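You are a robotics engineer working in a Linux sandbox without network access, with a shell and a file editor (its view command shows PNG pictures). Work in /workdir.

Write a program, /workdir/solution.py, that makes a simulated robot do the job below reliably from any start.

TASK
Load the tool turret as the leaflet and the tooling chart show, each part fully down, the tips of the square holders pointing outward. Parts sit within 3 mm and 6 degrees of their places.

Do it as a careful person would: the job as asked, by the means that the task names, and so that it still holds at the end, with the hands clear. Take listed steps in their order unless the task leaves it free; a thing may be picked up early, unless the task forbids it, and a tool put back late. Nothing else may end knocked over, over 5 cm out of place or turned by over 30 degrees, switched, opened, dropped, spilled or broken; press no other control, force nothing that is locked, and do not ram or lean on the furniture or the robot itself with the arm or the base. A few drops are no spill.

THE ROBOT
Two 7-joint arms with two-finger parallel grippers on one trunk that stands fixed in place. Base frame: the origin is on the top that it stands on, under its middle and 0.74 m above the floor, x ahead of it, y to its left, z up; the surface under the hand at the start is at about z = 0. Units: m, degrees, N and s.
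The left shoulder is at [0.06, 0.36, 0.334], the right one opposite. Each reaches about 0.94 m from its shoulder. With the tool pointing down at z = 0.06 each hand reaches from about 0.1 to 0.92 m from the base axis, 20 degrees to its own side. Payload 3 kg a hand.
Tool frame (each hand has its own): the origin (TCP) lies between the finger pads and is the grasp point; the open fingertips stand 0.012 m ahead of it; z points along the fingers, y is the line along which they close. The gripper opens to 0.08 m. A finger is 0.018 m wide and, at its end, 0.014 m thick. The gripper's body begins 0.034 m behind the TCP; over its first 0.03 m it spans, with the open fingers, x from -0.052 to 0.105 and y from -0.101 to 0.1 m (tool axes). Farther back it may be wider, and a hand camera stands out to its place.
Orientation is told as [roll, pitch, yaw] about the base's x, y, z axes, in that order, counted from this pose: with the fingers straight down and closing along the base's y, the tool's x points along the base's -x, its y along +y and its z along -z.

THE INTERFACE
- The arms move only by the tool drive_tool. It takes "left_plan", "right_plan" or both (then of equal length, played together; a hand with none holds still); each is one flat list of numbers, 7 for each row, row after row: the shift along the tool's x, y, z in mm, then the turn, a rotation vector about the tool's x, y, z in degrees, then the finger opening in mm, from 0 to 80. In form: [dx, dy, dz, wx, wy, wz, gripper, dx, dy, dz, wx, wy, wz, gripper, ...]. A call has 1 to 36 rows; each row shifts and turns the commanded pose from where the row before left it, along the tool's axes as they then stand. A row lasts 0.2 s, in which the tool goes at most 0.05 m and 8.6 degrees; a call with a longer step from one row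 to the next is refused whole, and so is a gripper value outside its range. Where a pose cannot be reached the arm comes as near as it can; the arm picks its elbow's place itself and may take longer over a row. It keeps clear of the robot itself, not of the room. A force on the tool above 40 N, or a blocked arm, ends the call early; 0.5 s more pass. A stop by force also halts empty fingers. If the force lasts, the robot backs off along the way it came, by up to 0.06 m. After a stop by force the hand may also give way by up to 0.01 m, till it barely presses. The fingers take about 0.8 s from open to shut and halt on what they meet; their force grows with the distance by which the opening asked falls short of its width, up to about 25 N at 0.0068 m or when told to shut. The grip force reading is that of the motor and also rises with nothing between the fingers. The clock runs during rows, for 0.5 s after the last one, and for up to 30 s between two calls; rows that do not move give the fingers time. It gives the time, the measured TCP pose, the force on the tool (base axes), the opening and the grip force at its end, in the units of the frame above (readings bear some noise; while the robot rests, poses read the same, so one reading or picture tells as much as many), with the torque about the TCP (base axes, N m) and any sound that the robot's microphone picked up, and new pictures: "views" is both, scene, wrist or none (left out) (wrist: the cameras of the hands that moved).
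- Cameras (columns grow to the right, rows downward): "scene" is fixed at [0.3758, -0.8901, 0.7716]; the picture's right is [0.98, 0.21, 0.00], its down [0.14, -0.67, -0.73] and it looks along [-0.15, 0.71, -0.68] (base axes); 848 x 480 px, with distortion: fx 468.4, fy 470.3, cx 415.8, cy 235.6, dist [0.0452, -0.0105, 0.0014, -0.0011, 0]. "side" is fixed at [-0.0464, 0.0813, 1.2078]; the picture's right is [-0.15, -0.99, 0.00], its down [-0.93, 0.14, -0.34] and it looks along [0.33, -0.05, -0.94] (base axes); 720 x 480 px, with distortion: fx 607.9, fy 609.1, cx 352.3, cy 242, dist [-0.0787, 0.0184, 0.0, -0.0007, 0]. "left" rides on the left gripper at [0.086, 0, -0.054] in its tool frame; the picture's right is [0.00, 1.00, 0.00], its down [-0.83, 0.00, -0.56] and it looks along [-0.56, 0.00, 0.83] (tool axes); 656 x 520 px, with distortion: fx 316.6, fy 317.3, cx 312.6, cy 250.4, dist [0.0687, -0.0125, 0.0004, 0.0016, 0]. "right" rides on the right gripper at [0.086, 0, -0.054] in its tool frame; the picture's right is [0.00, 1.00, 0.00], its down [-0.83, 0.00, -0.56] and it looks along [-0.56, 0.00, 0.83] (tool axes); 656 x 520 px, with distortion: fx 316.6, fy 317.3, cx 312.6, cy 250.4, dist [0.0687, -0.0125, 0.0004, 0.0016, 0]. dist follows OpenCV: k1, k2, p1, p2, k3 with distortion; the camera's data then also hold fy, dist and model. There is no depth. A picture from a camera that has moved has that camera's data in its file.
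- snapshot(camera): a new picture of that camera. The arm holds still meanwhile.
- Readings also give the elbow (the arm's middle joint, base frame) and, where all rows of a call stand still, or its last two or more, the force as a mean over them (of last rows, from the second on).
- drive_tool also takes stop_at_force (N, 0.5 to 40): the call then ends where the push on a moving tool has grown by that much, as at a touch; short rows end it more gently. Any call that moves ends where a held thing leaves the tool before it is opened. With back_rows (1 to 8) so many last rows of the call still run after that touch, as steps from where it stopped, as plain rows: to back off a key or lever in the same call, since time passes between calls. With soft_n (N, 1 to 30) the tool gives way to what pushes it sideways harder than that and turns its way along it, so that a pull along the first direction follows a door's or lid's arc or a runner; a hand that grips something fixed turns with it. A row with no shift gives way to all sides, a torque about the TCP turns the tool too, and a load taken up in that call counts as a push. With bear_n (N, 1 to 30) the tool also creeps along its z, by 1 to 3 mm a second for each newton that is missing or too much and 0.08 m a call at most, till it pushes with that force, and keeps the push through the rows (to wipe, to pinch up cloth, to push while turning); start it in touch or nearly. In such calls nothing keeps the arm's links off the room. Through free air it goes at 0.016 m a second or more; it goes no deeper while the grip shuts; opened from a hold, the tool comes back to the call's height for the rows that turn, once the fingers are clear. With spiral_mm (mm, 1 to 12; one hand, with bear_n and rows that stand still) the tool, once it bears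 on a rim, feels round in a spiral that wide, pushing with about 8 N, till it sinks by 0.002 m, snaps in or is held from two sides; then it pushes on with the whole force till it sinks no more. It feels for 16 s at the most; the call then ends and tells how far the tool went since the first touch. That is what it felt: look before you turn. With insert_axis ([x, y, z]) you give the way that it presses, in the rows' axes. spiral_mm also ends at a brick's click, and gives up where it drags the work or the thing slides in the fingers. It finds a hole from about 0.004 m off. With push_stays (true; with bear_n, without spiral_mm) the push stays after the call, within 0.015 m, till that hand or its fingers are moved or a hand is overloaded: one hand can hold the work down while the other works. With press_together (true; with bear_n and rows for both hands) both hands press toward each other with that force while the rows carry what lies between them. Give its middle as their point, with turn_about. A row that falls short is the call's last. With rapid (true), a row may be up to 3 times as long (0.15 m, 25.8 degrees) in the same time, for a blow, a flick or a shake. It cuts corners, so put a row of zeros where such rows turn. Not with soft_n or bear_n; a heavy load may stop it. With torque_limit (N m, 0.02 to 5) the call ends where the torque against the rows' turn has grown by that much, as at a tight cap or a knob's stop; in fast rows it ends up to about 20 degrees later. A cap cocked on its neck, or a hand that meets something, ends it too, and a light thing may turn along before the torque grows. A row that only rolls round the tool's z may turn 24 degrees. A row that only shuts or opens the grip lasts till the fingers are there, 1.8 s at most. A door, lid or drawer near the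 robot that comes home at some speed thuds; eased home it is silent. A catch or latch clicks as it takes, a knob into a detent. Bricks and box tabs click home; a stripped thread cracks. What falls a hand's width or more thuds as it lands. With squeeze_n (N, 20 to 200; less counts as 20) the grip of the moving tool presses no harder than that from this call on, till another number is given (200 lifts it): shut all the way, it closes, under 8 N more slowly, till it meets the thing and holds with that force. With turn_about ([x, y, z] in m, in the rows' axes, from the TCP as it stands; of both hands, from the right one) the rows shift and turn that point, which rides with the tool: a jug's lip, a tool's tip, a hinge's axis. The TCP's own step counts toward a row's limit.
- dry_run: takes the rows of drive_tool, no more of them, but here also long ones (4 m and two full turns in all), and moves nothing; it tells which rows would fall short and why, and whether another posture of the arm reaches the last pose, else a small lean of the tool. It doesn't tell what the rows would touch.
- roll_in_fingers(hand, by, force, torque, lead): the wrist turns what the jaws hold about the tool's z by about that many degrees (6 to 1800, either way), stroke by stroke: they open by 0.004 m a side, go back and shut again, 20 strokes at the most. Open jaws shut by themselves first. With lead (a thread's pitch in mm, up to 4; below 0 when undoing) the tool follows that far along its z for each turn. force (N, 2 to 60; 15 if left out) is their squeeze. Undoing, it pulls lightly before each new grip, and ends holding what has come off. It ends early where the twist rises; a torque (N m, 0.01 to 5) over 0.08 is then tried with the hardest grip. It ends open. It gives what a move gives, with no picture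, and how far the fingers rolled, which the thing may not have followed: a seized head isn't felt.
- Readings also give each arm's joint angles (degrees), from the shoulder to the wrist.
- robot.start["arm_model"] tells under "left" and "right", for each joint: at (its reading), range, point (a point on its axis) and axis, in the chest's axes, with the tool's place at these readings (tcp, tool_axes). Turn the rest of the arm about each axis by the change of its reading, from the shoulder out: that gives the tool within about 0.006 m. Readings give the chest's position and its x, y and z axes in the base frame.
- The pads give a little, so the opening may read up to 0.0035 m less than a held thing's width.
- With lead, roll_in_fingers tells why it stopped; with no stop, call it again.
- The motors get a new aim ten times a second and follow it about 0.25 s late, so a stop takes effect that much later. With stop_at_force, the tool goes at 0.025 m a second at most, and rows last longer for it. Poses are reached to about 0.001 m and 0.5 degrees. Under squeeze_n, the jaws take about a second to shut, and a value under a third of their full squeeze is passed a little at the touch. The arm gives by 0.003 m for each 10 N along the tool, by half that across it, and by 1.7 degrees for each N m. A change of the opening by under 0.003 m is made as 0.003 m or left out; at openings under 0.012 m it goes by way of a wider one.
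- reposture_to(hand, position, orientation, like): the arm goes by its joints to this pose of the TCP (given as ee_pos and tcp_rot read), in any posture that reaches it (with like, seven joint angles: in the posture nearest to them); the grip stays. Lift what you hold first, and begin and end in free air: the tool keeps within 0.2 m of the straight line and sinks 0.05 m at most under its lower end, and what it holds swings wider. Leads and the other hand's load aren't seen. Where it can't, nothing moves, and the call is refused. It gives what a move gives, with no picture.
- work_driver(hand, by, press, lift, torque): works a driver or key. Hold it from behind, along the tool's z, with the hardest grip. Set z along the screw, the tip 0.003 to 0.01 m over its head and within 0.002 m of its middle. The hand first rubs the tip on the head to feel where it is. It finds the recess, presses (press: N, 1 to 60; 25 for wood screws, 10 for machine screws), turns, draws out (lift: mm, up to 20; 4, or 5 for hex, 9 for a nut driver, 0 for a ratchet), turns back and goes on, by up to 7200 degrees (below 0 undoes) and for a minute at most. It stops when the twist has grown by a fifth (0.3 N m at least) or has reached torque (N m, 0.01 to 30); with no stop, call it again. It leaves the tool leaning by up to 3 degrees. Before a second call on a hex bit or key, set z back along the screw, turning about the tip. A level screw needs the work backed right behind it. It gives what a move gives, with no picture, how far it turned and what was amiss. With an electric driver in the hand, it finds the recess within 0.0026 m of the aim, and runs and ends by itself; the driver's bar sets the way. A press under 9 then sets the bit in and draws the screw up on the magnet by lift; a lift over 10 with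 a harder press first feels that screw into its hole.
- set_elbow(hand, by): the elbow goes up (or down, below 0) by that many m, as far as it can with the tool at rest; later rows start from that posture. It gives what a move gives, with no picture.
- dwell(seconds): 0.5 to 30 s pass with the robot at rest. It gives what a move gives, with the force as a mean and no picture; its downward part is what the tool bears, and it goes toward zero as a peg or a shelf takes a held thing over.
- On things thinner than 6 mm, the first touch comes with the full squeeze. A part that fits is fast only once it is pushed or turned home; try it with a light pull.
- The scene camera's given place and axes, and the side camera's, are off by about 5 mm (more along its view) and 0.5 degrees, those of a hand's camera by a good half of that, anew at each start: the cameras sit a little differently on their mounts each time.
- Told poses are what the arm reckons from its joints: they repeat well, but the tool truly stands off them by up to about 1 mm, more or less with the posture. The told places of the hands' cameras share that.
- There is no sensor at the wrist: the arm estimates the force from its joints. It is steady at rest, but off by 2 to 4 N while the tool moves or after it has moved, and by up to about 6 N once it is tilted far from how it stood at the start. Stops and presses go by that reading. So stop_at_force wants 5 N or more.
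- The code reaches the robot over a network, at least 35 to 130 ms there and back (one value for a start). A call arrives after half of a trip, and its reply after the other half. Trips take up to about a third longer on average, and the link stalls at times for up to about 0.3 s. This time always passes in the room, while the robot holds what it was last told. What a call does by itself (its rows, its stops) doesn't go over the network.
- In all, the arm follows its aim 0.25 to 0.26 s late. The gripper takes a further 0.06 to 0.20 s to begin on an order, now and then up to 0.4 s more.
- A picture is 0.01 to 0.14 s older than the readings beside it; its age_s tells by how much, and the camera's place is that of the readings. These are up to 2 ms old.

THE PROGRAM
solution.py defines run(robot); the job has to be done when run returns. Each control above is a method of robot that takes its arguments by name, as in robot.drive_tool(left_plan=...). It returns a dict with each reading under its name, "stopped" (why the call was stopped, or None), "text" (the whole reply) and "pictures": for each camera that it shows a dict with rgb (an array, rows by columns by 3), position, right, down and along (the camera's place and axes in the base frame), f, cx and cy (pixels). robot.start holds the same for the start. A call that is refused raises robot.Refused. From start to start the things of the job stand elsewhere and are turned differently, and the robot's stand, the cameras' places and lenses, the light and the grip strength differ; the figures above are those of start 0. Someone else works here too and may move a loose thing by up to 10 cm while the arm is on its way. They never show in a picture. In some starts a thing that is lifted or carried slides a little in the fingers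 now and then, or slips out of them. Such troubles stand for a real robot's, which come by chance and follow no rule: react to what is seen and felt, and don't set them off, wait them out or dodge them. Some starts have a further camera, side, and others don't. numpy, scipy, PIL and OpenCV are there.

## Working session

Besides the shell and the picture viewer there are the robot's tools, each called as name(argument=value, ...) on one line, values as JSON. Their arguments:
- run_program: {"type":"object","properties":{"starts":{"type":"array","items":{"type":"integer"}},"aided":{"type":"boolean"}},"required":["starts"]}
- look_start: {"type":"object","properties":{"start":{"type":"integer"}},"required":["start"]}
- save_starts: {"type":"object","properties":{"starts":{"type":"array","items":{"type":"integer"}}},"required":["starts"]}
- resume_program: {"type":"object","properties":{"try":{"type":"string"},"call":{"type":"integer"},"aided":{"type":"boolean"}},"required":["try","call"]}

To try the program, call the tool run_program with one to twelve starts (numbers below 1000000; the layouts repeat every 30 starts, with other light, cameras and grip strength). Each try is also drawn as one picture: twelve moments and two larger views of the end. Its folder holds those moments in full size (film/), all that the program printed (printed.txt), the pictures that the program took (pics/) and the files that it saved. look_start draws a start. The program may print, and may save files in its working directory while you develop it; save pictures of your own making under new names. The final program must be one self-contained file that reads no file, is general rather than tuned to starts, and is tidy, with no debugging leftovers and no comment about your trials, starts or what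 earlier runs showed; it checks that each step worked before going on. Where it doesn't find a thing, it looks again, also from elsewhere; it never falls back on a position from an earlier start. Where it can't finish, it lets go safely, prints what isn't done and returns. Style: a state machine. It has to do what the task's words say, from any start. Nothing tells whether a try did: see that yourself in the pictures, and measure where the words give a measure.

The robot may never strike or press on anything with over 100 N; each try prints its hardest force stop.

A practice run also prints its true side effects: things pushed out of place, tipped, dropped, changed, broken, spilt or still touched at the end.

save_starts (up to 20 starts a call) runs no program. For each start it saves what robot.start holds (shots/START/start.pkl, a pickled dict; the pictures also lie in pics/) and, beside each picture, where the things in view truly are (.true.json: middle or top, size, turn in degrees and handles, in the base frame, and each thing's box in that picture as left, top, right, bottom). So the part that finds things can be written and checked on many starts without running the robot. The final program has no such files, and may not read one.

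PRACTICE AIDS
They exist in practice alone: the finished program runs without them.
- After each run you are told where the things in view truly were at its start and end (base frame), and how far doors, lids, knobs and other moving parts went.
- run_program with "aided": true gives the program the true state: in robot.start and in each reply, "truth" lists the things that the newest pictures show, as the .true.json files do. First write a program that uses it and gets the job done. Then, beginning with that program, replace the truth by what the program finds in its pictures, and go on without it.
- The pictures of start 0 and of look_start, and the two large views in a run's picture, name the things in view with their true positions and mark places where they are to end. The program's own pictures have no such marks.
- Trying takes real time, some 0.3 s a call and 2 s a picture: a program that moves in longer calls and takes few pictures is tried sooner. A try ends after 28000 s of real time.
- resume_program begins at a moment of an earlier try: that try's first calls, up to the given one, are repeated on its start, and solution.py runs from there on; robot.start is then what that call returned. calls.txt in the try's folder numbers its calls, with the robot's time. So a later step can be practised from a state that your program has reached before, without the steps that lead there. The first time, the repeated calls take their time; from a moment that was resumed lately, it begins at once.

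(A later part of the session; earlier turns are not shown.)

```bash
cd /workdir; ls; ls src dev runs | head -150; wc -l src/*.py; cat src/p0_head.py src/p1_geometry.py
```

```text
dev
pics
runs
shots
solution.py
src
start0
view
dev:
__pycache__
ba0.py
build.py
c1.py
cal0.npy
col.pkl
data.py
ed.py
exp1.py
fake.py
hook.py
kin0.py
lib0.py
lib1.py
m1.py
m2.py
m3.py
mont.py
survey.py
t1.py
t2.py
truth.py
v1.py
v2.py
vis0.py
x_survey.py

runs:
002_start1
004_start0
005_start0
006_start0
007_start15
007_start3
008_start1
008_start13
008_start15
008_start22
008_start23
008_start25
008_start27
008_start28
008_start3
008_start4
008_start7
008_start8

src:
p0_head.py
p1_geometry.py
p2_things.py
p3_arm.py
p4_vision.py
p5_scene.py
p6_motion.py
   19 src/p0_head.py
  160 src/p1_geometry.py
  157 src/p2_things.py
  148 src/p3_arm.py
  260 src/p4_vision.py
  224 src/p5_scene.py
  167 src/p6_motion.py
 1135 total
"""Load the tool turret as the leaflet and the tooling chart show.

The hand cameras survey the bench and are calibrated on the turret. A state machine then takes
the leaflet's steps in order: it plans a carry, looks closely, grips, measures the part in the
fingers, sets it down, and checks the result. Lengths are in metres, angles in radians.
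"""
import copy
import enum
import functools
import itertools
from collections import Counter, namedtuple

import cv2
import numpy as np
from scipy import ndimage
from scipy.optimize import linear_sum_assignment
from scipy.sparse.csgraph import dijkstra
from scipy.spatial.transform import Rotation


# ---------------------------------------------------------------------------------- geometry

X, Y, Z = np.eye(3)
rad = np.radians
SPHERE = np.array([way / np.linalg.norm(way) for way in itertools.product((-1, 0, 1), repeat=3) if any(way)])


def turn(axis, angle):
    """Rotation matrices about the x (0), y (1) or z (2) axis; angle may be an array."""
    angle = np.asarray(angle, float)
    i, j = (axis + 1) % 3, (axis + 2) % 3
    out = np.zeros(angle.shape + (3, 3))
    out[..., axis, axis] = 1
    out[..., i, i] = out[..., j, j] = np.cos(angle)
    out[..., j, i] = np.sin(angle)
    out[..., i, j] = -out[..., j, i]
    return out


def frame(place=(0, 0, 0), axes=np.eye(3)):
    """Homogeneous poses from places and rotation matrices, which broadcast."""
    place, axes = np.asarray(place, float), np.asarray(axes, float)
    out = np.zeros(np.broadcast_shapes(place.shape[:-1], axes.shape[:-2]) + (4, 4))
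    out[..., :3, :3], out[..., :3, 3], out[..., 3, 3] = axes, place, 1
    return out


def spun(angle):
    return frame(axes=turn(2, angle))


def inverse(pose):
    axes = np.swapaxes(pose[..., :3, :3], -1, -2)
    return frame(-(axes @ pose[..., :3, 3:])[..., 0], axes)


def apply(pose, points):
    return points @ np.swapaxes(pose[..., :3, :3], -1, -2) + pose[..., None, :3, 3]


def shifted(pose, by):
    return frame(by) @ pose


def twist(six):
    """The poses given by a shift and a rotation vector."""
    six = np.asarray(six, float)
    axes = Rotation.from_rotvec(six[..., 3:].reshape(-1, 3)).as_matrix()
    return frame(six[..., :3], axes.reshape(six.shape[:-1] + (3, 3)))


def rotvec(axes):
    return Rotation.from_matrix(axes).as_rotvec()


def norm(vectors):
    return np.sqrt((np.asarray(vectors) ** 2).sum(-1))


def angle_between(a, b):
    return np.arccos(np.clip(np.dot(a, b) / norm(a) / norm(b), -1, 1))


def between(start, end, count):
    """count poses on the straight way from start (left out) to end."""
    share = np.arange(1, count + 1)[:, None] / count
    swing = Rotation.from_rotvec(share * rotvec(start[:3, :3].T @ end[:3, :3])).as_matrix()
    return frame(start[:3, 3] + share * (end[:3, 3] - start[:3, 3]), start[:3, :3] @ swing)


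def circle(radius, count=32, phase=0.0):
    angles = phase + np.arange(count) * 2 * np.pi / count
    return radius * np.c_[np.cos(angles), np.sin(angles)]


def oblong(x0, x1, y0, y1, cut=0.0):
    """Corners of a rectangle, anticlockwise, with the corners cut off by so much."""
    if not cut:
        return np.array([(x1, y0), (x1, y1), (x0, y1), (x0, y0)])
    return np.array([(x1, y0 + cut), (x1, y1 - cut), (x1 - cut, y1), (x0 + cut, y1),
                     (x0, y1 - cut), (x0, y0 + cut), (x0 + cut, y0), (x1 - cut, y0)])


def at_height(corners, z):
    return np.c_[corners, np.full(len(corners), z)]


class Solid:
    """A cylinder (section: a radius) or a convex prism (section: corners) in its own frame."""

    def __init__(self, section, low, high, colour="any", bevels=(0.0, 0.0), pose=np.eye(4)):
        self.round = np.isscalar(section)
        self.corners = circle(section, 48) if self.round else np.asarray(section, float)
        self.radius = norm(self.corners).max()
        self.low, self.high, self.colour = low, high, colour
        self.pose, self.inward = pose, inverse(pose)
        sides = np.roll(self.corners, -1, 0) - self.corners
        self.normals = np.c_[sides[:, 1], -sides[:, 0]] / norm(sides)[:, None]
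        self.offsets = (self.normals * self.corners).sum(1)
        rings = []
        for z, bevel, way in zip((low, high), bevels, (1, -1)):
            rings.append(at_height(self.corners, z + way * bevel))
            if bevel:
                rings.append(at_height(self.corners * (1 - bevel / self.offsets.min()), z))
        self.vertices = apply(pose, np.vstack(rings))
        self.middle = (self.vertices.min(0) + self.vertices.max(0)) / 2

    def surface(self, spacing):
        """Points all over the surface."""
        def steps(a, b):
            return np.linspace(a, b, int(np.ceil(norm(np.atleast_1d(b - a)) / spacing)) + 1)
        if self.round:
            rim = circle(self.radius, max(8, int(2 * np.pi * self.radius / spacing)))
        else:
            rim = np.vstack([steps(a, b)[:-1] for a, b in zip(self.corners, np.roll(self.corners, -1, 0))])
        grid = np.array(list(itertools.product(*map(steps, rim.min(0), rim.max(0)))))
        grid = grid[self.sideways(grid) < -spacing / 3]
        layers = [at_height(rim, z) for z in steps(self.low, self.high)]
        return apply(self.pose, np.vstack(layers + [at_height(grid, self.low), at_height(grid, self.high)]))

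    def sideways(self, points):
        if self.round:
            return np.hypot(points[..., 0], points[..., 1]) - self.radius
        return functools.reduce(np.maximum, (points[..., 0] * nx + points[..., 1] * ny - offset
                                             for (nx, ny), offset in zip(self.normals, self.offsets)))

    def distance(self, points):
        points = apply(self.inward, points)
        side = self.sideways(points)
        end = np.maximum(self.low - points[..., 2], points[..., 2] - self.high)
        return np.where((side > 0) & (end > 0), np.hypot(side, end), np.maximum(side, end))

    def entry(self, cameras, rays, grown=0.0):
        """The depth at which each ray (3, n) of cameras at these poses meets the solid, else inf."""
        cameras = (self.inward @ cameras).astype(np.float32)
        ox, oy, oz = np.moveaxis(cameras[..., :3, 3:], -2, 0)
        rx, ry, rz = np.moveaxis(cameras[..., :3, :3], -2, 0) @ rays + 1e-9
        ends = [(float(z) - oz) / rz for z in (self.low - grown, self.high + grown)]
        near, far = np.minimum(*ends), np.maximum(*ends)
        if self.round:
            a, b = rx * rx + ry * ry, ox * rx + oy * ry
            root = np.sqrt(np.maximum(b * b - a * (ox * ox + oy * oy - float(self.radius + grown) ** 2), 0))
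            near, far = np.maximum(near, (-b - root) / a), np.minimum(far, (root - b) / a)
        else:
            for (nx, ny), offset in zip(self.normals.tolist(), self.offsets.tolist()):
                rate = rx * nx + ry * ny + 3e-13
                reach = (offset + grown - ox * nx - oy * ny) / rate
                near = np.maximum(near, reach * (rate < 0))
                far = np.minimum(far, np.where(rate > 0, reach, np.inf))
        return np.where((near < far) & (near > 0) & (self.high - self.low > -2 * grown), near, np.inf)


def box(x0, x1, y0, y1, low, high, colour="any"):
    return Solid(oblong(x0, x1, y0, y1), low, high, colour)


def profile_xz(corners, half_width, colour="any"):
    """A prism whose section lies in the x-z plane."""
    return Solid(corners, -half_width, half_width, colour, pose=frame(axes=turn(0, np.pi / 2)))
```

```bash
cd /workdir; cat src/p2_things.py src/p3_arm.py
```

```text
# ---------------------------------------------------------------------- the things of the job

Socket = namedtuple("Socket", "x y top floor radius")
Hold = namedtuple("Hold", "width heights spins offsets", defaults=((0,), (0.0,)))


class Kind:
    """The shape of a sort of thing. Its z axis points up when it stands, from its foot at 0.

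    key is the solid that shows best, faces are flat shapes on the solids, and lying gives tilt and
    spin of the other ways in which it can rest.
    """

    def __init__(self, name, solids, key=0, faces=(), sockets=(), holds=(), lying=()):
        self.name, self.solids, self.faces, self.sockets, self.holds = name, solids, list(faces), sockets, holds
        self.symmetric = all(solid.round for solid in solids)
        self.rests = [turn(1, rad(tilt)) @ turn(2, rad(spin)) for tilt, spin in [(0, 0), *lying]]
        self.vertices = np.vstack([solid.vertices for solid in solids])
        self.length = self.vertices[:, 2].max()
        self.middle = Z * self.length / 2
        self.size = norm(self.vertices - self.middle).max()
        self.shank, self.key = solids[0], solids[key]

    def surface(self):
        return np.vstack([solid.surface(0.008) for solid in self.solids])

    def resting(self, xy, axes, level=0.0):
        """Poses with the key solid over xy and the lowest point at that level."""
        place = -(axes @ self.key.middle)
        place[..., :2] += xy
        place[..., 2] = level - (axes[..., 2, :] @ self.vertices.T).min(-1)
        return frame(place, axes)


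def face(section, z, colour, xy=(0, 0)):
    return Solid(section, z, z + 0.0002, colour, pose=frame((*xy, 0)))


def shank(length, colour="steel bench dark", radius=0.01):
    return Solid(radius, 0, length, colour, (0.001, 0))


ROUND = Kind("round holder", [shank(0.032), Solid(0.0195, 0.032, 0.068, "black dark", (0.001, 0.001))], 1,
             faces=[face(0.0188, 0.0679, "black sheen"), face(0.0108, 0.068, "dark")],
             sockets=[Socket(0, 0, 0.068, 0.038, 0.0108)],
             holds=[Hold(0.039, (0.054, 0.06, 0.046)), Hold(0.02, (0.012,))], lying=[(90, 0)])
SQUARE = Kind("square holder",
              [shank(0.032), Solid(oblong(-0.02, 0.02, -0.02, 0.02), 0.032, 0.062, "grey black", (0.001, 0.001)),
               box(0.02, 0.04, -0.006, 0.006, 0.045, 0.056, "black"),
               Solid([(0.034, -0.005), (0.04, -0.005), (0.044, 0.005), (0.034, 0.005)], 0.056, 0.059, "gold")], 1,
              faces=[face(oblong(-0.019, 0.019, -0.019, 0.019), 0.062, "grey")]
              + [face(0.004, 0.064, "black", (x, 0)) for x in (-0.009, 0.009)],
              holds=[Hold(0.04, (0.049, 0.055), (0, 180)), Hold(0.04, (0.037, 0.047), (90, 270), (0.016, 0.019, 0.022))],
              lying=[(90, 90), (90, 180), (90, 270)])
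STOPPER = Kind("red stopper", [shank(0.02, "red"), Solid(0.017, 0.02, 0.024, "red", (0.0005, 0.001)),
                               Solid(0.0095, 0.024, 0.044, "red", (0, 0.0015))], 1,
               holds=[Hold(0.019, (0.036, 0.039, 0.042)), Hold(0.02, (0.008, 0.005, 0.002))],
               lying=[(70, 0)])
SLEEVE = Kind("sleeve", [shank(0.026, "gold"), Solid(0.014, 0.026, 0.038, "gold", (0.0005, 0.001))], 1,
              faces=[face(0.0068, 0.038, "brown")], sockets=[Socket(0, 0, 0.038, -0.004, 0.0068)],
              holds=[Hold(0.028, (0.0375, 0.041, 0.033), offsets=(0.0, 0.003)), Hold(0.02, (0.008,))],
              lying=[(81, 0), (180, 0)])
STOP = Kind("stock stop", [shank(0.044), Solid(0.016, 0.044, 0.068, "blue", (0.001, 0.002))], 1,
            holds=[Hold(0.032, (0.056, 0.062)), Hold(0.02, (0.012,))], lying=[(83, 0), (180, 0)])
DRILL = Kind("twist drill", [Solid(0.006, 0, 0.116, "black", (0.001, 0.003))],
             holds=[Hold(0.012, (0.091, 0.1, 0.075), offsets=(0.0, 0.008))], lying=[(90, 0)])
REAMER = Kind("reamer", [shank(0.05, "steel cream", 0.006), Solid(0.0065, 0.05, 0.09, "steel black")],
              holds=[Hold(0.013, (0.066, 0.076), offsets=(0.0, 0.008))], lying=[(90, 0)])
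BORING_BAR = Kind("boring bar", [Solid(0.01, 0, 0.046, "steel cream", (0.001, 0.003)), Solid(0.007, 0.046, 0.078, "steel"),
                                 Solid(0.007, 0.078, 0.085, "gold"), Solid(0.007, 0.085, 0.092, "steel", (0, 0.001))],
                  holds=[Hold(0.014, (0.068, 0.078), offsets=(0.0, 0.004))], lying=[(90, 0)])

# The leaflet's steps 2 to 5 with the chart's stations, numbered anticlockwise from the arrow.
STEPS = [[(SQUARE, 1), (SQUARE, 6), (STOPPER, 3), (STOPPER, 8)],
         [(ROUND, 2), (ROUND, 4), (ROUND, 5), (ROUND, 7)],
         [(SLEEVE, 2), (SLEEVE, 5)],
         [(STOP, 7), (BORING_BAR, 4), (REAMER, 5), (DRILL, 2)]]
PARTS = Counter(kind for step in STEPS for kind, _ in step)

DECK, HUB = 0.056, 0.066
STATIONS = circle(0.086, 8, np.pi)


def octagon(across):
    return circle(across / 2 / np.cos(np.pi / 8), 8, np.pi / 8)


TURRET = Kind("turret", [Solid(octagon(0.228), 0, DECK, "metal dark"), Solid(octagon(0.132), DECK, HUB, "metal"),
                         box(-0.013, 0.013, -0.135, 0.135, 0, 0.008, "blue")],
              faces=[face(0.011, DECK, "black grey", xy) for xy in STATIONS]
              + [face(oblong(-0.009, 0.009, -0.009, 0.009), HUB, "paper", xy) for xy in circle(0.053, 8)]
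              + [face([(-0.043, 0.0), (-0.032, -0.008), (-0.032, 0.008)], HUB, "gold")],
              sockets=[Socket(x, y, DECK, 0.018, 0.0108) for x, y in STATIONS])


def stand(name, length, width, height, holes):
    top = oblong(-length / 2, length / 2, -width / 2, width / 2, 0.004)
    return Kind(name, [Solid(top, 0, height, "cream brown")],
                faces=[face(top, height - 0.0001, "cream")] + [face(r, height, "brown black", (x, y)) for x, y, r in holes],
                sockets=[Socket(x, y, height, 0.004, r) for x, y, r in holes])


def board(name, width):
    return Kind(name, [profile_xz([(-0.097, 0), (0.09, 0), (0.097, 0.259), (0.088, 0.265)], width / 2, "paper metal")])


HOLDER_STAND = stand("holder stand", 0.132, 0.132, 0.038,
                     [(x, y, 0.011) for x in (-0.038, 0.038) for y in (-0.038, 0.038)])
TOOL_STAND = stand("tool stand", 0.162, 0.052, 0.032, [(-0.055, 0, 0.011), (0, 0, 0.007), (0.055, 0, 0.011)])
LEAFLET, CHART = BOARDS = board("leaflet", 0.42), board("tooling chart", 0.34)
FURNITURE = Counter({TURRET: 1, LEAFLET: 1, CHART: 1, HOLDER_STAND: 2, TOOL_STAND: 2})
MAST = Kind("camera mast", [Solid(0.052, 0, 0.08), box(-0.115, 0.078, -0.034, 0.034, 0.07, 0.105),
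                            Solid(0.028, 0, 0.9, pose=frame((0, 0, 0.1), turn(1, rad(-11))))])
FOOT = Kind("arm's foot", [Solid(0.073, 0, 0.06, "metal"), Solid(0.064, 0.06, 0.15, "metal"),
                           Solid(oblong(-0.157, 0.025, -0.097, 0.097, 0.01), 0, 0.022, "metal"),
                           Solid(oblong(-0.13, 0.03, -0.088, 0.088, 0.025), 0.022, 0.11, "metal")])


class Thing:
    """A thing at a pose in the base frame."""

    def __init__(self, kind, pose=np.eye(4)):
        self.kind, self.pose = kind, pose

    @property
    def middle(self):
        return self.pose[:3, :3] @ self.kind.middle + self.pose[:3, 3]

    @property
    def axis(self):
        return self.pose[:3, 2]

    def distance(self, points):
        local = apply(inverse(self.pose), points)
        return np.min([solid.distance(local) for solid in self.kind.solids], 0)

    def seat(self, socket, kind):
        """The pose of a part of that kind when it is fully down in the socket."""
        wide = [solid.low for solid in kind.solids if solid.radius > socket.radius]
        depth = min([socket.top - socket.floor] + wide)
        return self.pose @ frame((socket.x, socket.y, socket.top - depth))


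def clearance(things, points, radii=0.0, enough=0.05):
    """The least gap, at most `enough`, from each set of balls (sets, balls, 3) to things and bench."""
    gaps = np.minimum((points[..., 2] - radii).min(-1), enough)
    low, high = points.min(-2), points.max(-2)
    reach = enough + np.max(radii)
    for thing in things:
        corners = apply(thing.pose, thing.kind.vertices)
        near = norm(np.maximum(np.maximum(low - corners.max(0), corners.min(0) - high), 0)) < reach
        if near.any():
            gaps[near] = np.minimum(gaps[near], (thing.distance(points[near]) - radii).min(-1))
    return gaps

# ---------------------------------------------------------------------------------- the robot

DOWN = np.diag([-1.0, 1.0, -1.0])                         # the tool's axes at roll = pitch = yaw = 0
CAMERA = frame((0.086, 0, -0.054), turn(1, rad(-34.2)) @ turn(2, np.pi / 2))
WIDEST = 0.08
PAD = 0.003                                               # the pads' middle lies so far ahead of the TCP
HAND_BODY = [Solid(oblong(-0.023, 0.023, -0.104, 0.104, 0.006), -0.125, -0.034),
             box(-0.053, -0.02, -0.019, 0.019, -0.08, -0.043),
             profile_xz([(0.098, -0.046), (0.072, -0.064), (0.086, -0.083), (0.112, -0.066)], 0.014),
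             profile_xz([(0.03, -0.087), (0.03, -0.098), (0.08, -0.077), (0.076, -0.066)], 0.006),
             Solid(0.046, -0.16, -0.105), box(-0.03, 0.03, -0.1, 0.1, -0.152, -0.108)]
BODY_POINTS = np.vstack([solid.surface(spacing) for solid, spacing
                         in zip(HAND_BODY, (0.011, 0.01, 0.01, 0.012, 0.018, 0.025))])
HAND_BALLS = np.array([(0, y, z) for y in (-0.075, -0.025, 0.025, 0.075) for z in (-0.06, -0.115)]
                      + [(0.09, 0, -0.064), (0.05, 0, -0.08), (-0.03, 0, -0.06), (0, -0.04, -0.01), (0, 0.04, -0.01)])
HAND_RADII = np.array([0.038] * 8 + [0.025, 0.025, 0.032, 0.03, 0.03])

# Balls that fill the right arm's links: the joint, from, to, radius. The left arm is its mirror image.
LINKS = [(0, (0, 0, -0.19), (0, 0, -0.12), 0.058), (0, (0, -0.02, -0.09), (0, -0.07, 0), 0.06),
         (1, (0, 0.07, 0), (0, 0.02, 0.09), 0.06), (1, (0, 0, 0.12), (0, 0, 0.23), 0.06),
         (2, (0, 0, 0.24), (0.0825, 0.052, 0.316), 0.061), (3, (0, -0.052, 0), (-0.0825, 0, 0.09), 0.061),
         (4, (0, 0, -0.28), (0, 0, -0.215), 0.058), (4, (0, 0.04, -0.18), (0, 0.085, -0.09), 0.04),
         (4, (0, 0.08, -0.03), (0, 0.06, 0), 0.052), (5, (0, 0, 0), (-0.088, 0, 0), 0.05),
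         (5, (-0.088, 0, -0.045), (-0.088, 0, 0.06), 0.047)]
BALL_JOINT = np.repeat([link[0] for link in LINKS], 3)
BALL_PLACE = np.vstack([np.linspace(link[1], link[2], 3) for link in LINKS])
BALL_RADII = np.r_[np.repeat([link[3] for link in LINKS], 3), HAND_RADII]
TRUNK, FOREARM, MOVING_LINKS = slice(0, 12), slice(21, None), slice(6, len(BALL_JOINT))
UPPER_ARM, LOWER_ARM, WRIST = np.array([0.0825, 0, 0.316]), np.array([-0.0825, 0, 0.384]), np.array([-0.088, 0, 0.207])


def fingers(opening):
    """The solids of both fingers in the tool frame."""
    solids = []
    for side in (turn(2, np.pi / 2), turn(2, -np.pi / 2)):
        pose = frame(side @ (X * opening / 2), side @ turn(0, np.pi / 2))
        solids += [Solid([(0, -0.006), (0.0145, -0.006), (0.0145, 0.012), (0, 0.012)], -0.009, 0.009, pose=pose),
                   Solid([(0.006, -0.034), (0.027, -0.034), (0.027, -0.027), (0.0145, -0.006), (0.004, -0.006)],
                         -0.0105, 0.0105, pose=pose)]
    return solids


@functools.cache
def finger_points(opening):
    return np.vstack([solid.surface(0.006) for solid in fingers(opening)])


def tool_axes(pitch, yaw):
    return turn(2, yaw) @ turn(1, pitch) @ DOWN


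def looking(target, distance, yaw, dip):
    """The tool pose whose camera looks at the target, toward yaw and so far below the horizon."""
    axes = tool_axes(dip - rad(55.8), yaw) @ CAMERA[:3, :3]
    return frame(target - distance * axes[:, 2], axes) @ inverse(CAMERA)


class Arm:
    """Kinematics and state of one arm."""

    def __init__(self, name, start):
        model = start["arm_model"][name]
        self.name = name
        self.side = 1 if name == "left" else -1
        self.shoulder = np.add(start["chest position"], model["point"][0])
        self.low, self.high = rad(model["range"]).T
        self.signs = np.array([-self.side, 1] * 3 + [-self.side])
        self.mirror = np.array([1, -self.side, 1])
        self.mount = np.eye(4)                            # correction of the camera's told pose
        self.white = None                                 # how the camera shows a grey as light as the bench
        self.asked = WIDEST                               # the opening last asked for
        self.load = None                                  # the part in the fingers, in the tool frame
        self.read(start)

    def read(self, reply):
        def value(key):
            return np.array(reply[f"{self.name}_{key}"], float)
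        self.pose = frame(value("ee_pos"), Rotation.from_euler("xyz", value("tcp_rot"), True).as_matrix() @ DOWN)
        self.joints, self.force, self.opening = rad(value("joint angles")), value("force"), float(value("width"))

    def chain(self, joints):
        """Origins and axes of the seven links; the last is the tool."""
        angles = np.moveaxis(joints * self.signs, -1, 0)
        axes = list(itertools.accumulate((turn(2 - i % 2, a) for i, a in enumerate(angles)), np.matmul))
        elbow = self.shoulder + axes[2] @ UPPER_ARM
        wrist = elbow + axes[3] @ LOWER_ARM
        shoulder = np.broadcast_to(self.shoulder, elbow.shape)
        return np.stack([shoulder] * 3 + [elbow, wrist, wrist, wrist + axes[5] @ WRIST], -2), np.stack(axes, -3)

    def tool(self, joints):
        origins, axes = self.chain(joints)
        return frame(origins[..., 6, :], axes[..., 6, :, :])

    def balls(self, joints):
        origins, axes = self.chain(joints)
        links = origins[..., BALL_JOINT, :] + np.einsum("...kij,kj->...ki", axes[..., BALL_JOINT, :, :],
                                                       BALL_PLACE * self.mirror)
        return np.concatenate([links, apply(frame(origins[..., 6, :], axes[..., 6, :, :]), HAND_BALLS)], -2)

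    def slack(self, joints):
        """How far each joint is from its nearer end."""
        return np.minimum(joints - self.low, self.high - joints)

    def postures(self, pose, count=110):
        """Joint angles that reach the pose, for a sweep of the last joint."""
        q7 = np.linspace(self.low[6], self.high[6], count) * self.signs[6]
        hand = pose[:3, :3] @ turn(2, -q7)
        span = pose[:3, 3] - hand @ WRIST - self.shoulder
        bend = (norm(span) ** 2 - UPPER_ARM @ UPPER_ARM - LOWER_ARM @ LOWER_ARM) / (2 * norm(UPPER_ARM) * norm(LOWER_ARM))
        q4 = np.arccos(np.clip(bend, -1, 1)) + angle_between(UPPER_ARM, LOWER_ARM)
        in_forearm = turn(1, -q4) @ UPPER_ARM + LOWER_ARM
        in_hand = np.einsum("nji,nj->ni", hand, span)
        sine = -in_hand[:, 1] / in_forearm[:, 0]
        valid = (abs(bend) < 1) & (abs(sine) < 1)
        first = np.arcsin(np.clip(sine, -1, 1))
        found = []
        for q5 in (first, np.copysign(np.pi, first) - first):
            q6 = np.arctan2(in_forearm[:, 0] * np.cos(q5), in_forearm[:, 2]) - np.arctan2(in_hand[:, 0], in_hand[:, 2])
            q6 = (q6 + np.pi / 2) % (2 * np.pi) - np.pi / 2
            upper = hand @ turn(1, -q6) @ turn(2, -q5) @ turn(1, -q4)
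            for way in (1, -1):
                joints = self.signs * np.c_[np.arctan2(way * upper[:, 1, 2], way * upper[:, 0, 2]),
                                            way * np.arccos(np.clip(upper[:, 2, 2], -1, 1)),
                                            np.arctan2(way * upper[:, 2, 1], -way * upper[:, 2, 0]), q4, q5, q6, q7]
                found.append(joints[valid & (self.slack(joints).min(1) > rad(1))])
        return np.vstack(found)

    def follow(self, joints, poses):
        """The joint angles along a way of the tool, from each of the given postures, with least motion."""
        path = []
        for pose in poses:
            for _ in range(2):
                origins, axes = self.chain(joints)
                lines = np.stack([axes[..., i, :, 2 - i % 2] for i in range(7)], -2) * self.signs[:, None]
                jacobian = np.concatenate([np.cross(lines, origins[..., 6:, :] - origins), lines], -1)
                error = np.concatenate([pose[:3, 3] - origins[..., 6, :],
                                        rotvec(pose[:3, :3] @ np.swapaxes(axes[..., 6, :, :], -1, -2))], -1)
                square = np.swapaxes(jacobian, -1, -2) @ jacobian + 1e-6 * np.eye(6)
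                joints = joints + (jacobian @ np.linalg.solve(square, error[..., None]))[..., 0]
            path.append(joints)
        return np.stack(path, -2)

    def own_gap(self, balls):
        """The gap between the forearm and hand and the arm's own shoulder."""
        gaps = norm(balls[..., FOREARM, None, :] - balls[..., None, TRUNK, :])
        return (gaps - BALL_RADII[FOREARM, None] - BALL_RADII[TRUNK]).min((-1, -2))
```

```bash
cd /workdir; cat src/p4_vision.py
```

```text
# ------------------------------------------------------------------------------------ vision

# Ranges of lightness, warmth and greenness: logarithms, against a grey as light as the bench.
COLOURS = {"any": ((-9, 9), (-9, 9), (-9, 9)),
           "bench": ((-1.3, 0.6), (-0.52, -0.21), (-0.1, 0.1)),
           "black": ((-9, -0.25), (-0.21, 0.35), (-0.15, 0.15)),
           "dark": ((-9, -1.0), (-0.36, 0.35), (-0.2, 0.2)),
           "sheen": ((-1.2, 0.05), (-0.15, 0.1), (-0.08, 0.06)),
           "grey": ((-0.6, 0.6), (-0.21, 0.06), (-0.08, 0.06)),
           "metal": ((-1.3, 2), (-0.21, 0.11), (-0.08, 0.06)),
           "steel": ((-0.8, 2), (-0.27, 0.14), (-0.08, 0.06)),
           "cream": ((-0.9, 1.1), (0.12, 0.36), (0.02, 0.13)),
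           "paper": ((0.15, 1.2), (0.0, 0.15), (-0.04, 0.04)),
           "red": ((-9, 2), (0.35, 9), (-9, -0.18)),
           "gold": ((-1.7, 2), (0.42, 9), (0.04, 9)),
           "brown": ((-9, 0.0), (0.08, 9), (-0.05, 9)),
           "blue": ((-2, 2), (-9, -0.62), (-0.15, 0.25))}
SHADES = np.array([(1 / 3, 1 / 3, 1 / 3), (1, 0, -1), (-0.5, 1, -0.5)], np.float32)
BENCH_TINT = np.exp([-0.178, 0, 0.178])

# The ways in which a pose may change, as shifts and turns of a telling size.
ON_THE_LEVEL = np.diag([1, 1, 0, 0, 0, 20.0])[[0, 1, 5]]
ANY_WAY = np.diag([1, 1, 1, 30, 30, 30.0])


@functools.cache
def flag(colours):
    """The bits that stand for the colours named."""
    return np.uint16(sum(1 << list(COLOURS).index(name) for name in colours.split()))


def moved(pose, pivot, six):
    """The pose after a turn about its point `pivot` and a shift, both along the base's axes."""
    change = twist(six)
    place = (pose[..., :3, :3] @ pivot + pose[..., :3, 3])
    return frame(place) @ change @ frame(-place) @ pose


def paint(solids, cameras, rays):
    """Depth and colour flag of the nearest solid along the rays of the cameras."""
    depth, flags = np.float32(np.inf), np.uint16(0)
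    for solid in solids:
        entry = solid.entry(cameras, rays)
        depth, flags = np.minimum(depth, entry), np.where(entry < depth, flag(solid.colour), flags)
    return depth, flags


class View:
    """An undistorted picture of a hand camera, without what the arms hide."""

    def __init__(self, arm, other, picture):
        self.arm, self.tool = arm, arm.pose
        axes = np.column_stack([picture[key] for key in ("right", "down", "along")])
        self.told = frame(picture["position"], Rotation.from_matrix(axes).as_matrix())
        self.focal = np.array([picture["f"], picture.get("fy", picture["f"])])
        self.centre = np.array([picture["cx"], picture["cy"]])
        lens = np.vstack([np.c_[np.diag(self.focal), self.centre], Z])
        rgb = np.asarray(picture["rgb"], np.uint8)
        self.size = np.array(rgb.shape[1::-1])
        source = cv2.initUndistortRectifyMap(lens, np.array(picture.get("dist", [0] * 5), float), None, lens,
                                             rgb.shape[1::-1], cv2.CV_32FC2)[0]
        self.rgb = cv2.remap(rgb, source, None, cv2.INTER_CUBIC)
        hidden = ((source < 2) | (source > self.size - 3)).any(2).astype(np.uint8)
        hidden[[0, -1]] = hidden[:, [0, -1]] = 1
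        for solid in fingers(arm.opening) + [box(-0.024, 0.024, -0.1, 0.1, -0.036, -0.0345)]:
            corners = cv2.convexHull(self.project(apply(arm.pose, solid.vertices)).astype(np.int32))
            cv2.fillConvexPoly(hidden, corners, 1)
        balls = np.vstack([arm.balls(arm.joints)[:21], other.balls(other.joints)])
        for ball, radius in zip(balls, np.r_[BALL_RADII[:21], BALL_RADII]):
            rim = ball + radius * SPHERE
            if self.depth(rim).min() > 0.03:
                cv2.fillConvexPoly(hidden, cv2.convexHull(self.project(rim).astype(np.int32)), 1)
        self.open = cv2.dilate(hidden, np.ones((7, 7))) == 0
        self.flags = self.shades = None

    @property
    def pose(self):
        return self.told @ self.arm.mount

    def develop(self):
        """Sorts the pixels into colours, by the camera's white balance."""
        image = cv2.GaussianBlur(self.rgb.astype(np.float32), (0, 0), 0.7) / self.arm.white.astype(np.float32)
        shades = np.log(cv2.GaussianBlur(image, (0, 0), 0.7) + 0.04) @ SHADES.T
        self.flags = np.zeros(self.open.shape, np.uint16)
        for name, ranges in COLOURS.items():
            low, high = np.array(ranges, float).T
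            self.flags[self.open & (cv2.inRange(shades, low, high) > 0)] |= flag(name)
        self.shades = image @ (SHADES.T * np.float32([1, 1.5, 1.5]))

    def depth(self, points):
        return (points - self.pose[:3, 3]) @ self.pose[:3, 2]

    def project(self, points):
        pose = self.pose
        local = (points - pose[:3, 3]) @ pose[:3, :3]
        return local[..., :2] / np.maximum(local[..., 2:], 0.005) * self.focal + self.centre

    def rays(self, pixels):
        return np.vstack([((pixels - self.centre) / self.focal).T, np.ones(len(pixels))]).astype(np.float32)

    def flags_at(self, pixels):
        """Colour flags; 0 where the picture shows nothing."""
        u, v = np.moveaxis(np.clip(pixels + 0.5, 0, self.size - 1).astype(int), -1, 0)
        return self.flags[v, u]

    def across(self, things, pixels):
        """The things that may show at these pixels, each with the camera's pose in its frame."""
        for thing in things:
            corners = apply(thing.pose, thing.kind.vertices)
            depths, outline = self.depth(corners), self.project(corners)
            if depths.max() > 0 and (depths.min() < 0.01 or ((outline.max(0) > pixels.min(0) - 5)
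                                                             & (outline.min(0) < pixels.max(0) + 5)).all()):
                yield thing, inverse(thing.pose) @ self.pose

    def expect(self, things, pixels):
        """Depth and colour flag that the things would give at these pixels."""
        rays = self.rays(pixels)
        depth, flags = np.full(len(pixels), np.inf), np.full(len(pixels), flag("any"))
        for thing, camera in self.across(things, pixels):
            entry, colour = paint(thing.kind.solids + thing.kind.faces, camera, rays)
            colour = flag("any") if thing.kind in BOARDS else colour
            depth, flags = np.minimum(depth, entry), np.where(entry < depth, colour, flags)
        return depth, flags

    def outline(self, thing, things):
        """Points (in the thing's frame) on its visible edges, their normals in the picture, their colours."""
        found = []
        for solid in thing.kind.solids + thing.kind.faces:
            corners = apply(thing.pose, solid.vertices)
            if self.depth(corners).min() < 0.02:
                continue
            pixels = self.project(corners)
            loop = cv2.convexHull(pixels.astype(np.float32), returnPoints=False)[:, 0]
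            loop = np.r_[loop, loop[0]]
            sides = np.diff(pixels[loop], axis=0)
            run = np.r_[0, np.cumsum(norm(sides))]
            at = np.arange(1.0, run[-1], max(3, run[-1] / 90))
            side = sides[np.searchsorted(run, at) - 1]
            found.append(np.column_stack([*(np.interp(at, run, values) for values in solid.vertices[loop].T),
                                          side[:, ::-1] * (1, -1) / norm(side)[:, None], at * 0 + flag(solid.colour)]))
        found = np.vstack(found + [np.zeros((0, 6))])
        found = found[self.flags_at(self.project(apply(thing.pose, found[:, :3]))) > 0]
        if len(found):
            points = apply(thing.pose, found[:, :3])
            pixels, limit = self.project(points), self.depth(points) - 0.001
            visible = np.ones(len(found), bool)
            for other, camera in self.across([thing] + [other for other in things if other is not thing], pixels):
                for solid in other.kind.solids:
                    visible &= solid.entry(camera, self.rays(pixels), -0.0005 if other is thing else 0.0005) > limit
            found = found[visible]
        return found[:, :3], found[:, 3:5], found[:, 5].astype(np.uint16)


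class Edges:
    """The edges that a view shows near the outline of a thing."""

    def __init__(self, view, thing, things, reach):
        self.view = view
        self.points, self.normals, colours = view.outline(thing, things)
        reach = max(2.0, reach * view.focal[0] / max(view.depth(thing.middle), 0.05))
        offsets = np.arange(-int(2 * reach) - 3, int(2 * reach) + 4) / 2
        pixels = view.project(apply(thing.pose, self.points))
        lines = pixels[:, None] + offsets[:, None] * self.normals[:, None]
        along = (self.normals[:, ::-1] * (1, -1))[:, None]
        shades = sum(ndimage.map_coordinates(view.shades, np.broadcast_arrays(
            *np.moveaxis(lines + k * along, -1, 0)[::-1, ..., None], np.arange(3)), order=1, mode="nearest")
            for k in (-1, 0, 1)) / 3
        slopes = norm(shades[:, 2:] - shades[:, :-2])
        before, slope, after = slopes[:, :-2], slopes[:, 1:-1], slopes[:, 2:]
        inside, outside = (view.flags_at(lines[:, 2:-2] + k * self.normals[:, None]) for k in (-2, 2))
        strength = slope / (shades[:, 2:-2, 0] + 0.15)
        merit = ((slope >= before) & (slope > after) & (inside > 0) & (outside > 0) & (strength > 0.035)) * (
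            np.sqrt(strength) * np.where(inside & colours[:, None], 1, 0.3) * np.exp(-(offsets[2:-2] / reach) ** 2))
        best = np.arange(len(pixels)), merit.argmax(1)
        peak = (after - before)[best] / np.maximum(2 * (2 * slope - before - after)[best], 1e-6)
        self.found = pixels + (offsets[2:-2][best[1]] + np.clip(peak, -0.5, 0.5) / 2)[:, None] * self.normals
        self.weights = (merit[best] > 0) * np.minimum(strength[best] / 0.12, 1)
        self.slack = reach / 4

    def errors(self, pose):
        """How many pixels the edges lie outside the outline of the thing at that pose."""
        return ((self.found - self.view.project(apply(pose, self.points))) * self.normals).sum(1)


def adjust(edges, poses, count):
    """Parameters, of about unit size, for which poses(parameters) make the outlines meet the edges."""
    def errors(parameters):
        return np.concatenate([edge.errors(pose) for edge, pose in zip(edges, poses(parameters))])
    weights = np.concatenate([edge.weights for edge in edges])
    slack = np.concatenate([edge.weights * 0 + edge.slack for edge in edges])
    parameters = np.zeros(count)
    start = errors(parameters)
    slopes = np.column_stack([errors(step) - start for step in np.eye(count) * 0.01]) / 0.01
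    for _ in range(8):
        weighted = slopes.T * weights / (1 + ((start + slopes @ parameters) / slack) ** 2)
        parameters = -np.linalg.solve(weighted @ slopes + 2 * np.eye(count), weighted @ start)
    return parameters


def fit(thing, views, things, ways, reach=0.004):
    """Moves the thing in the given ways onto its edges; tells what share of its outline is on one."""
    for share in (1, 1, 0.5, 0.25, 0.25):
        edges = [Edges(view, thing, things, reach * share) for view in views]
        def posed(parameters):
            return moved(thing.pose, thing.kind.middle, 0.004 * parameters @ ways)
        thing.pose = posed(adjust(edges, lambda parameters: itertools.repeat(posed(parameters)), len(ways)))
    met = np.concatenate([(edge.weights > 0) * np.exp(-edge.errors(thing.pose) ** 2 / 2) for edge in edges])
    return met.sum() / (len(met) + 5)


class Patch:
    """The colours that a view shows around a place, and how far known things account for them."""

    def __init__(self, view, place, radius, grain, things):
        rim = np.clip(view.project(place + 1.1 * radius * SPHERE), 0, view.size)
        stride = grain * view.focal[0] / view.depth(place)
        pixels = np.stack(np.meshgrid(*map(np.arange, rim.min(0), rim.max(0), (stride, stride))), -1).reshape(-1, 2)
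        rays, local = view.rays(pixels).T, apply(inverse(view.pose), place[None])
        pixels = pixels[(norm(np.cross(rays, local)) < radius * norm(rays)) & (view.flags_at(pixels) > 0)]
        self.camera, self.rays, self.flags = view.pose, view.rays(pixels), view.flags_at(pixels)
        self.depth, expected = view.expect(things, pixels) if len(pixels) else (np.zeros(0), self.flags)
        self.explained = np.float32((self.flags & expected > 0) * np.where(expected == flag("any"), 0.7, 1))

    def tally(self, solids, poses):
        """For each pose: how many samples it covers, matches in colour, and takes from known things."""
        depth, flags = paint(solids, inverse(poses) @ self.camera, self.rays)
        covered = depth < self.depth
        return np.array([covered.sum(-1), (covered & (flags & self.flags > 0)).sum(-1),
                         covered @ self.explained])


class Evidence:
    """Weighs poses of things near a place against the nearest views that show it."""

    def __init__(self, views, place, radius, grain, things, count):
        around = place + min(radius / 2, 0.15) * SPHERE
        shown = {view: (view.flags_at(view.project(around)) > 0).mean() for view in views if view.depth(place) > 0.04}
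        self.views = sorted((view for view in shown if shown[view] > 0.3),
                            key=lambda view: norm(view.pose[:3, 3] - place) / shown[view])[:count]
        self.patches = [Patch(view, place, radius, grain, things) for view in self.views]
        self.grain = grain

    def weigh(self, solids, poses):
        """The area that poses would newly explain, the share of it in their own area, and their colour match."""
        covered, matched, taken = sum((patch.tally(solids, poses) for patch in self.patches), np.zeros((3, len(poses))))
        return ((matched - taken - 0.15 * (covered - matched)) * self.grain ** 2,
                (matched - taken) / (covered + 8), matched / (covered + 8))

    def climb(self, kind, poses, ways, step, chance):
        """The best pose that random steps of dwindling length lead to from the given ones."""
        for keep in (6, 4, 3, 2, 2, 2, 1, 1, 1, 1):
            changes = chance.normal(0, step, (len(poses), 8 + 16 // len(poses), len(ways))) @ ways
            changes[:, 0] = 0
            tries = moved(poses[:, None], kind.key.middle, changes)
            gains = self.weigh(kind.solids + kind.faces[:2] * (kind in PARTS), tries.reshape(-1, 4, 4))[0].reshape(len(poses), -1)
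            poses = tries[np.arange(len(poses)), gains.argmax(1)][np.argsort(-gains.max(1))[:keep]]
            step *= 0.76
        return poses[0]
```

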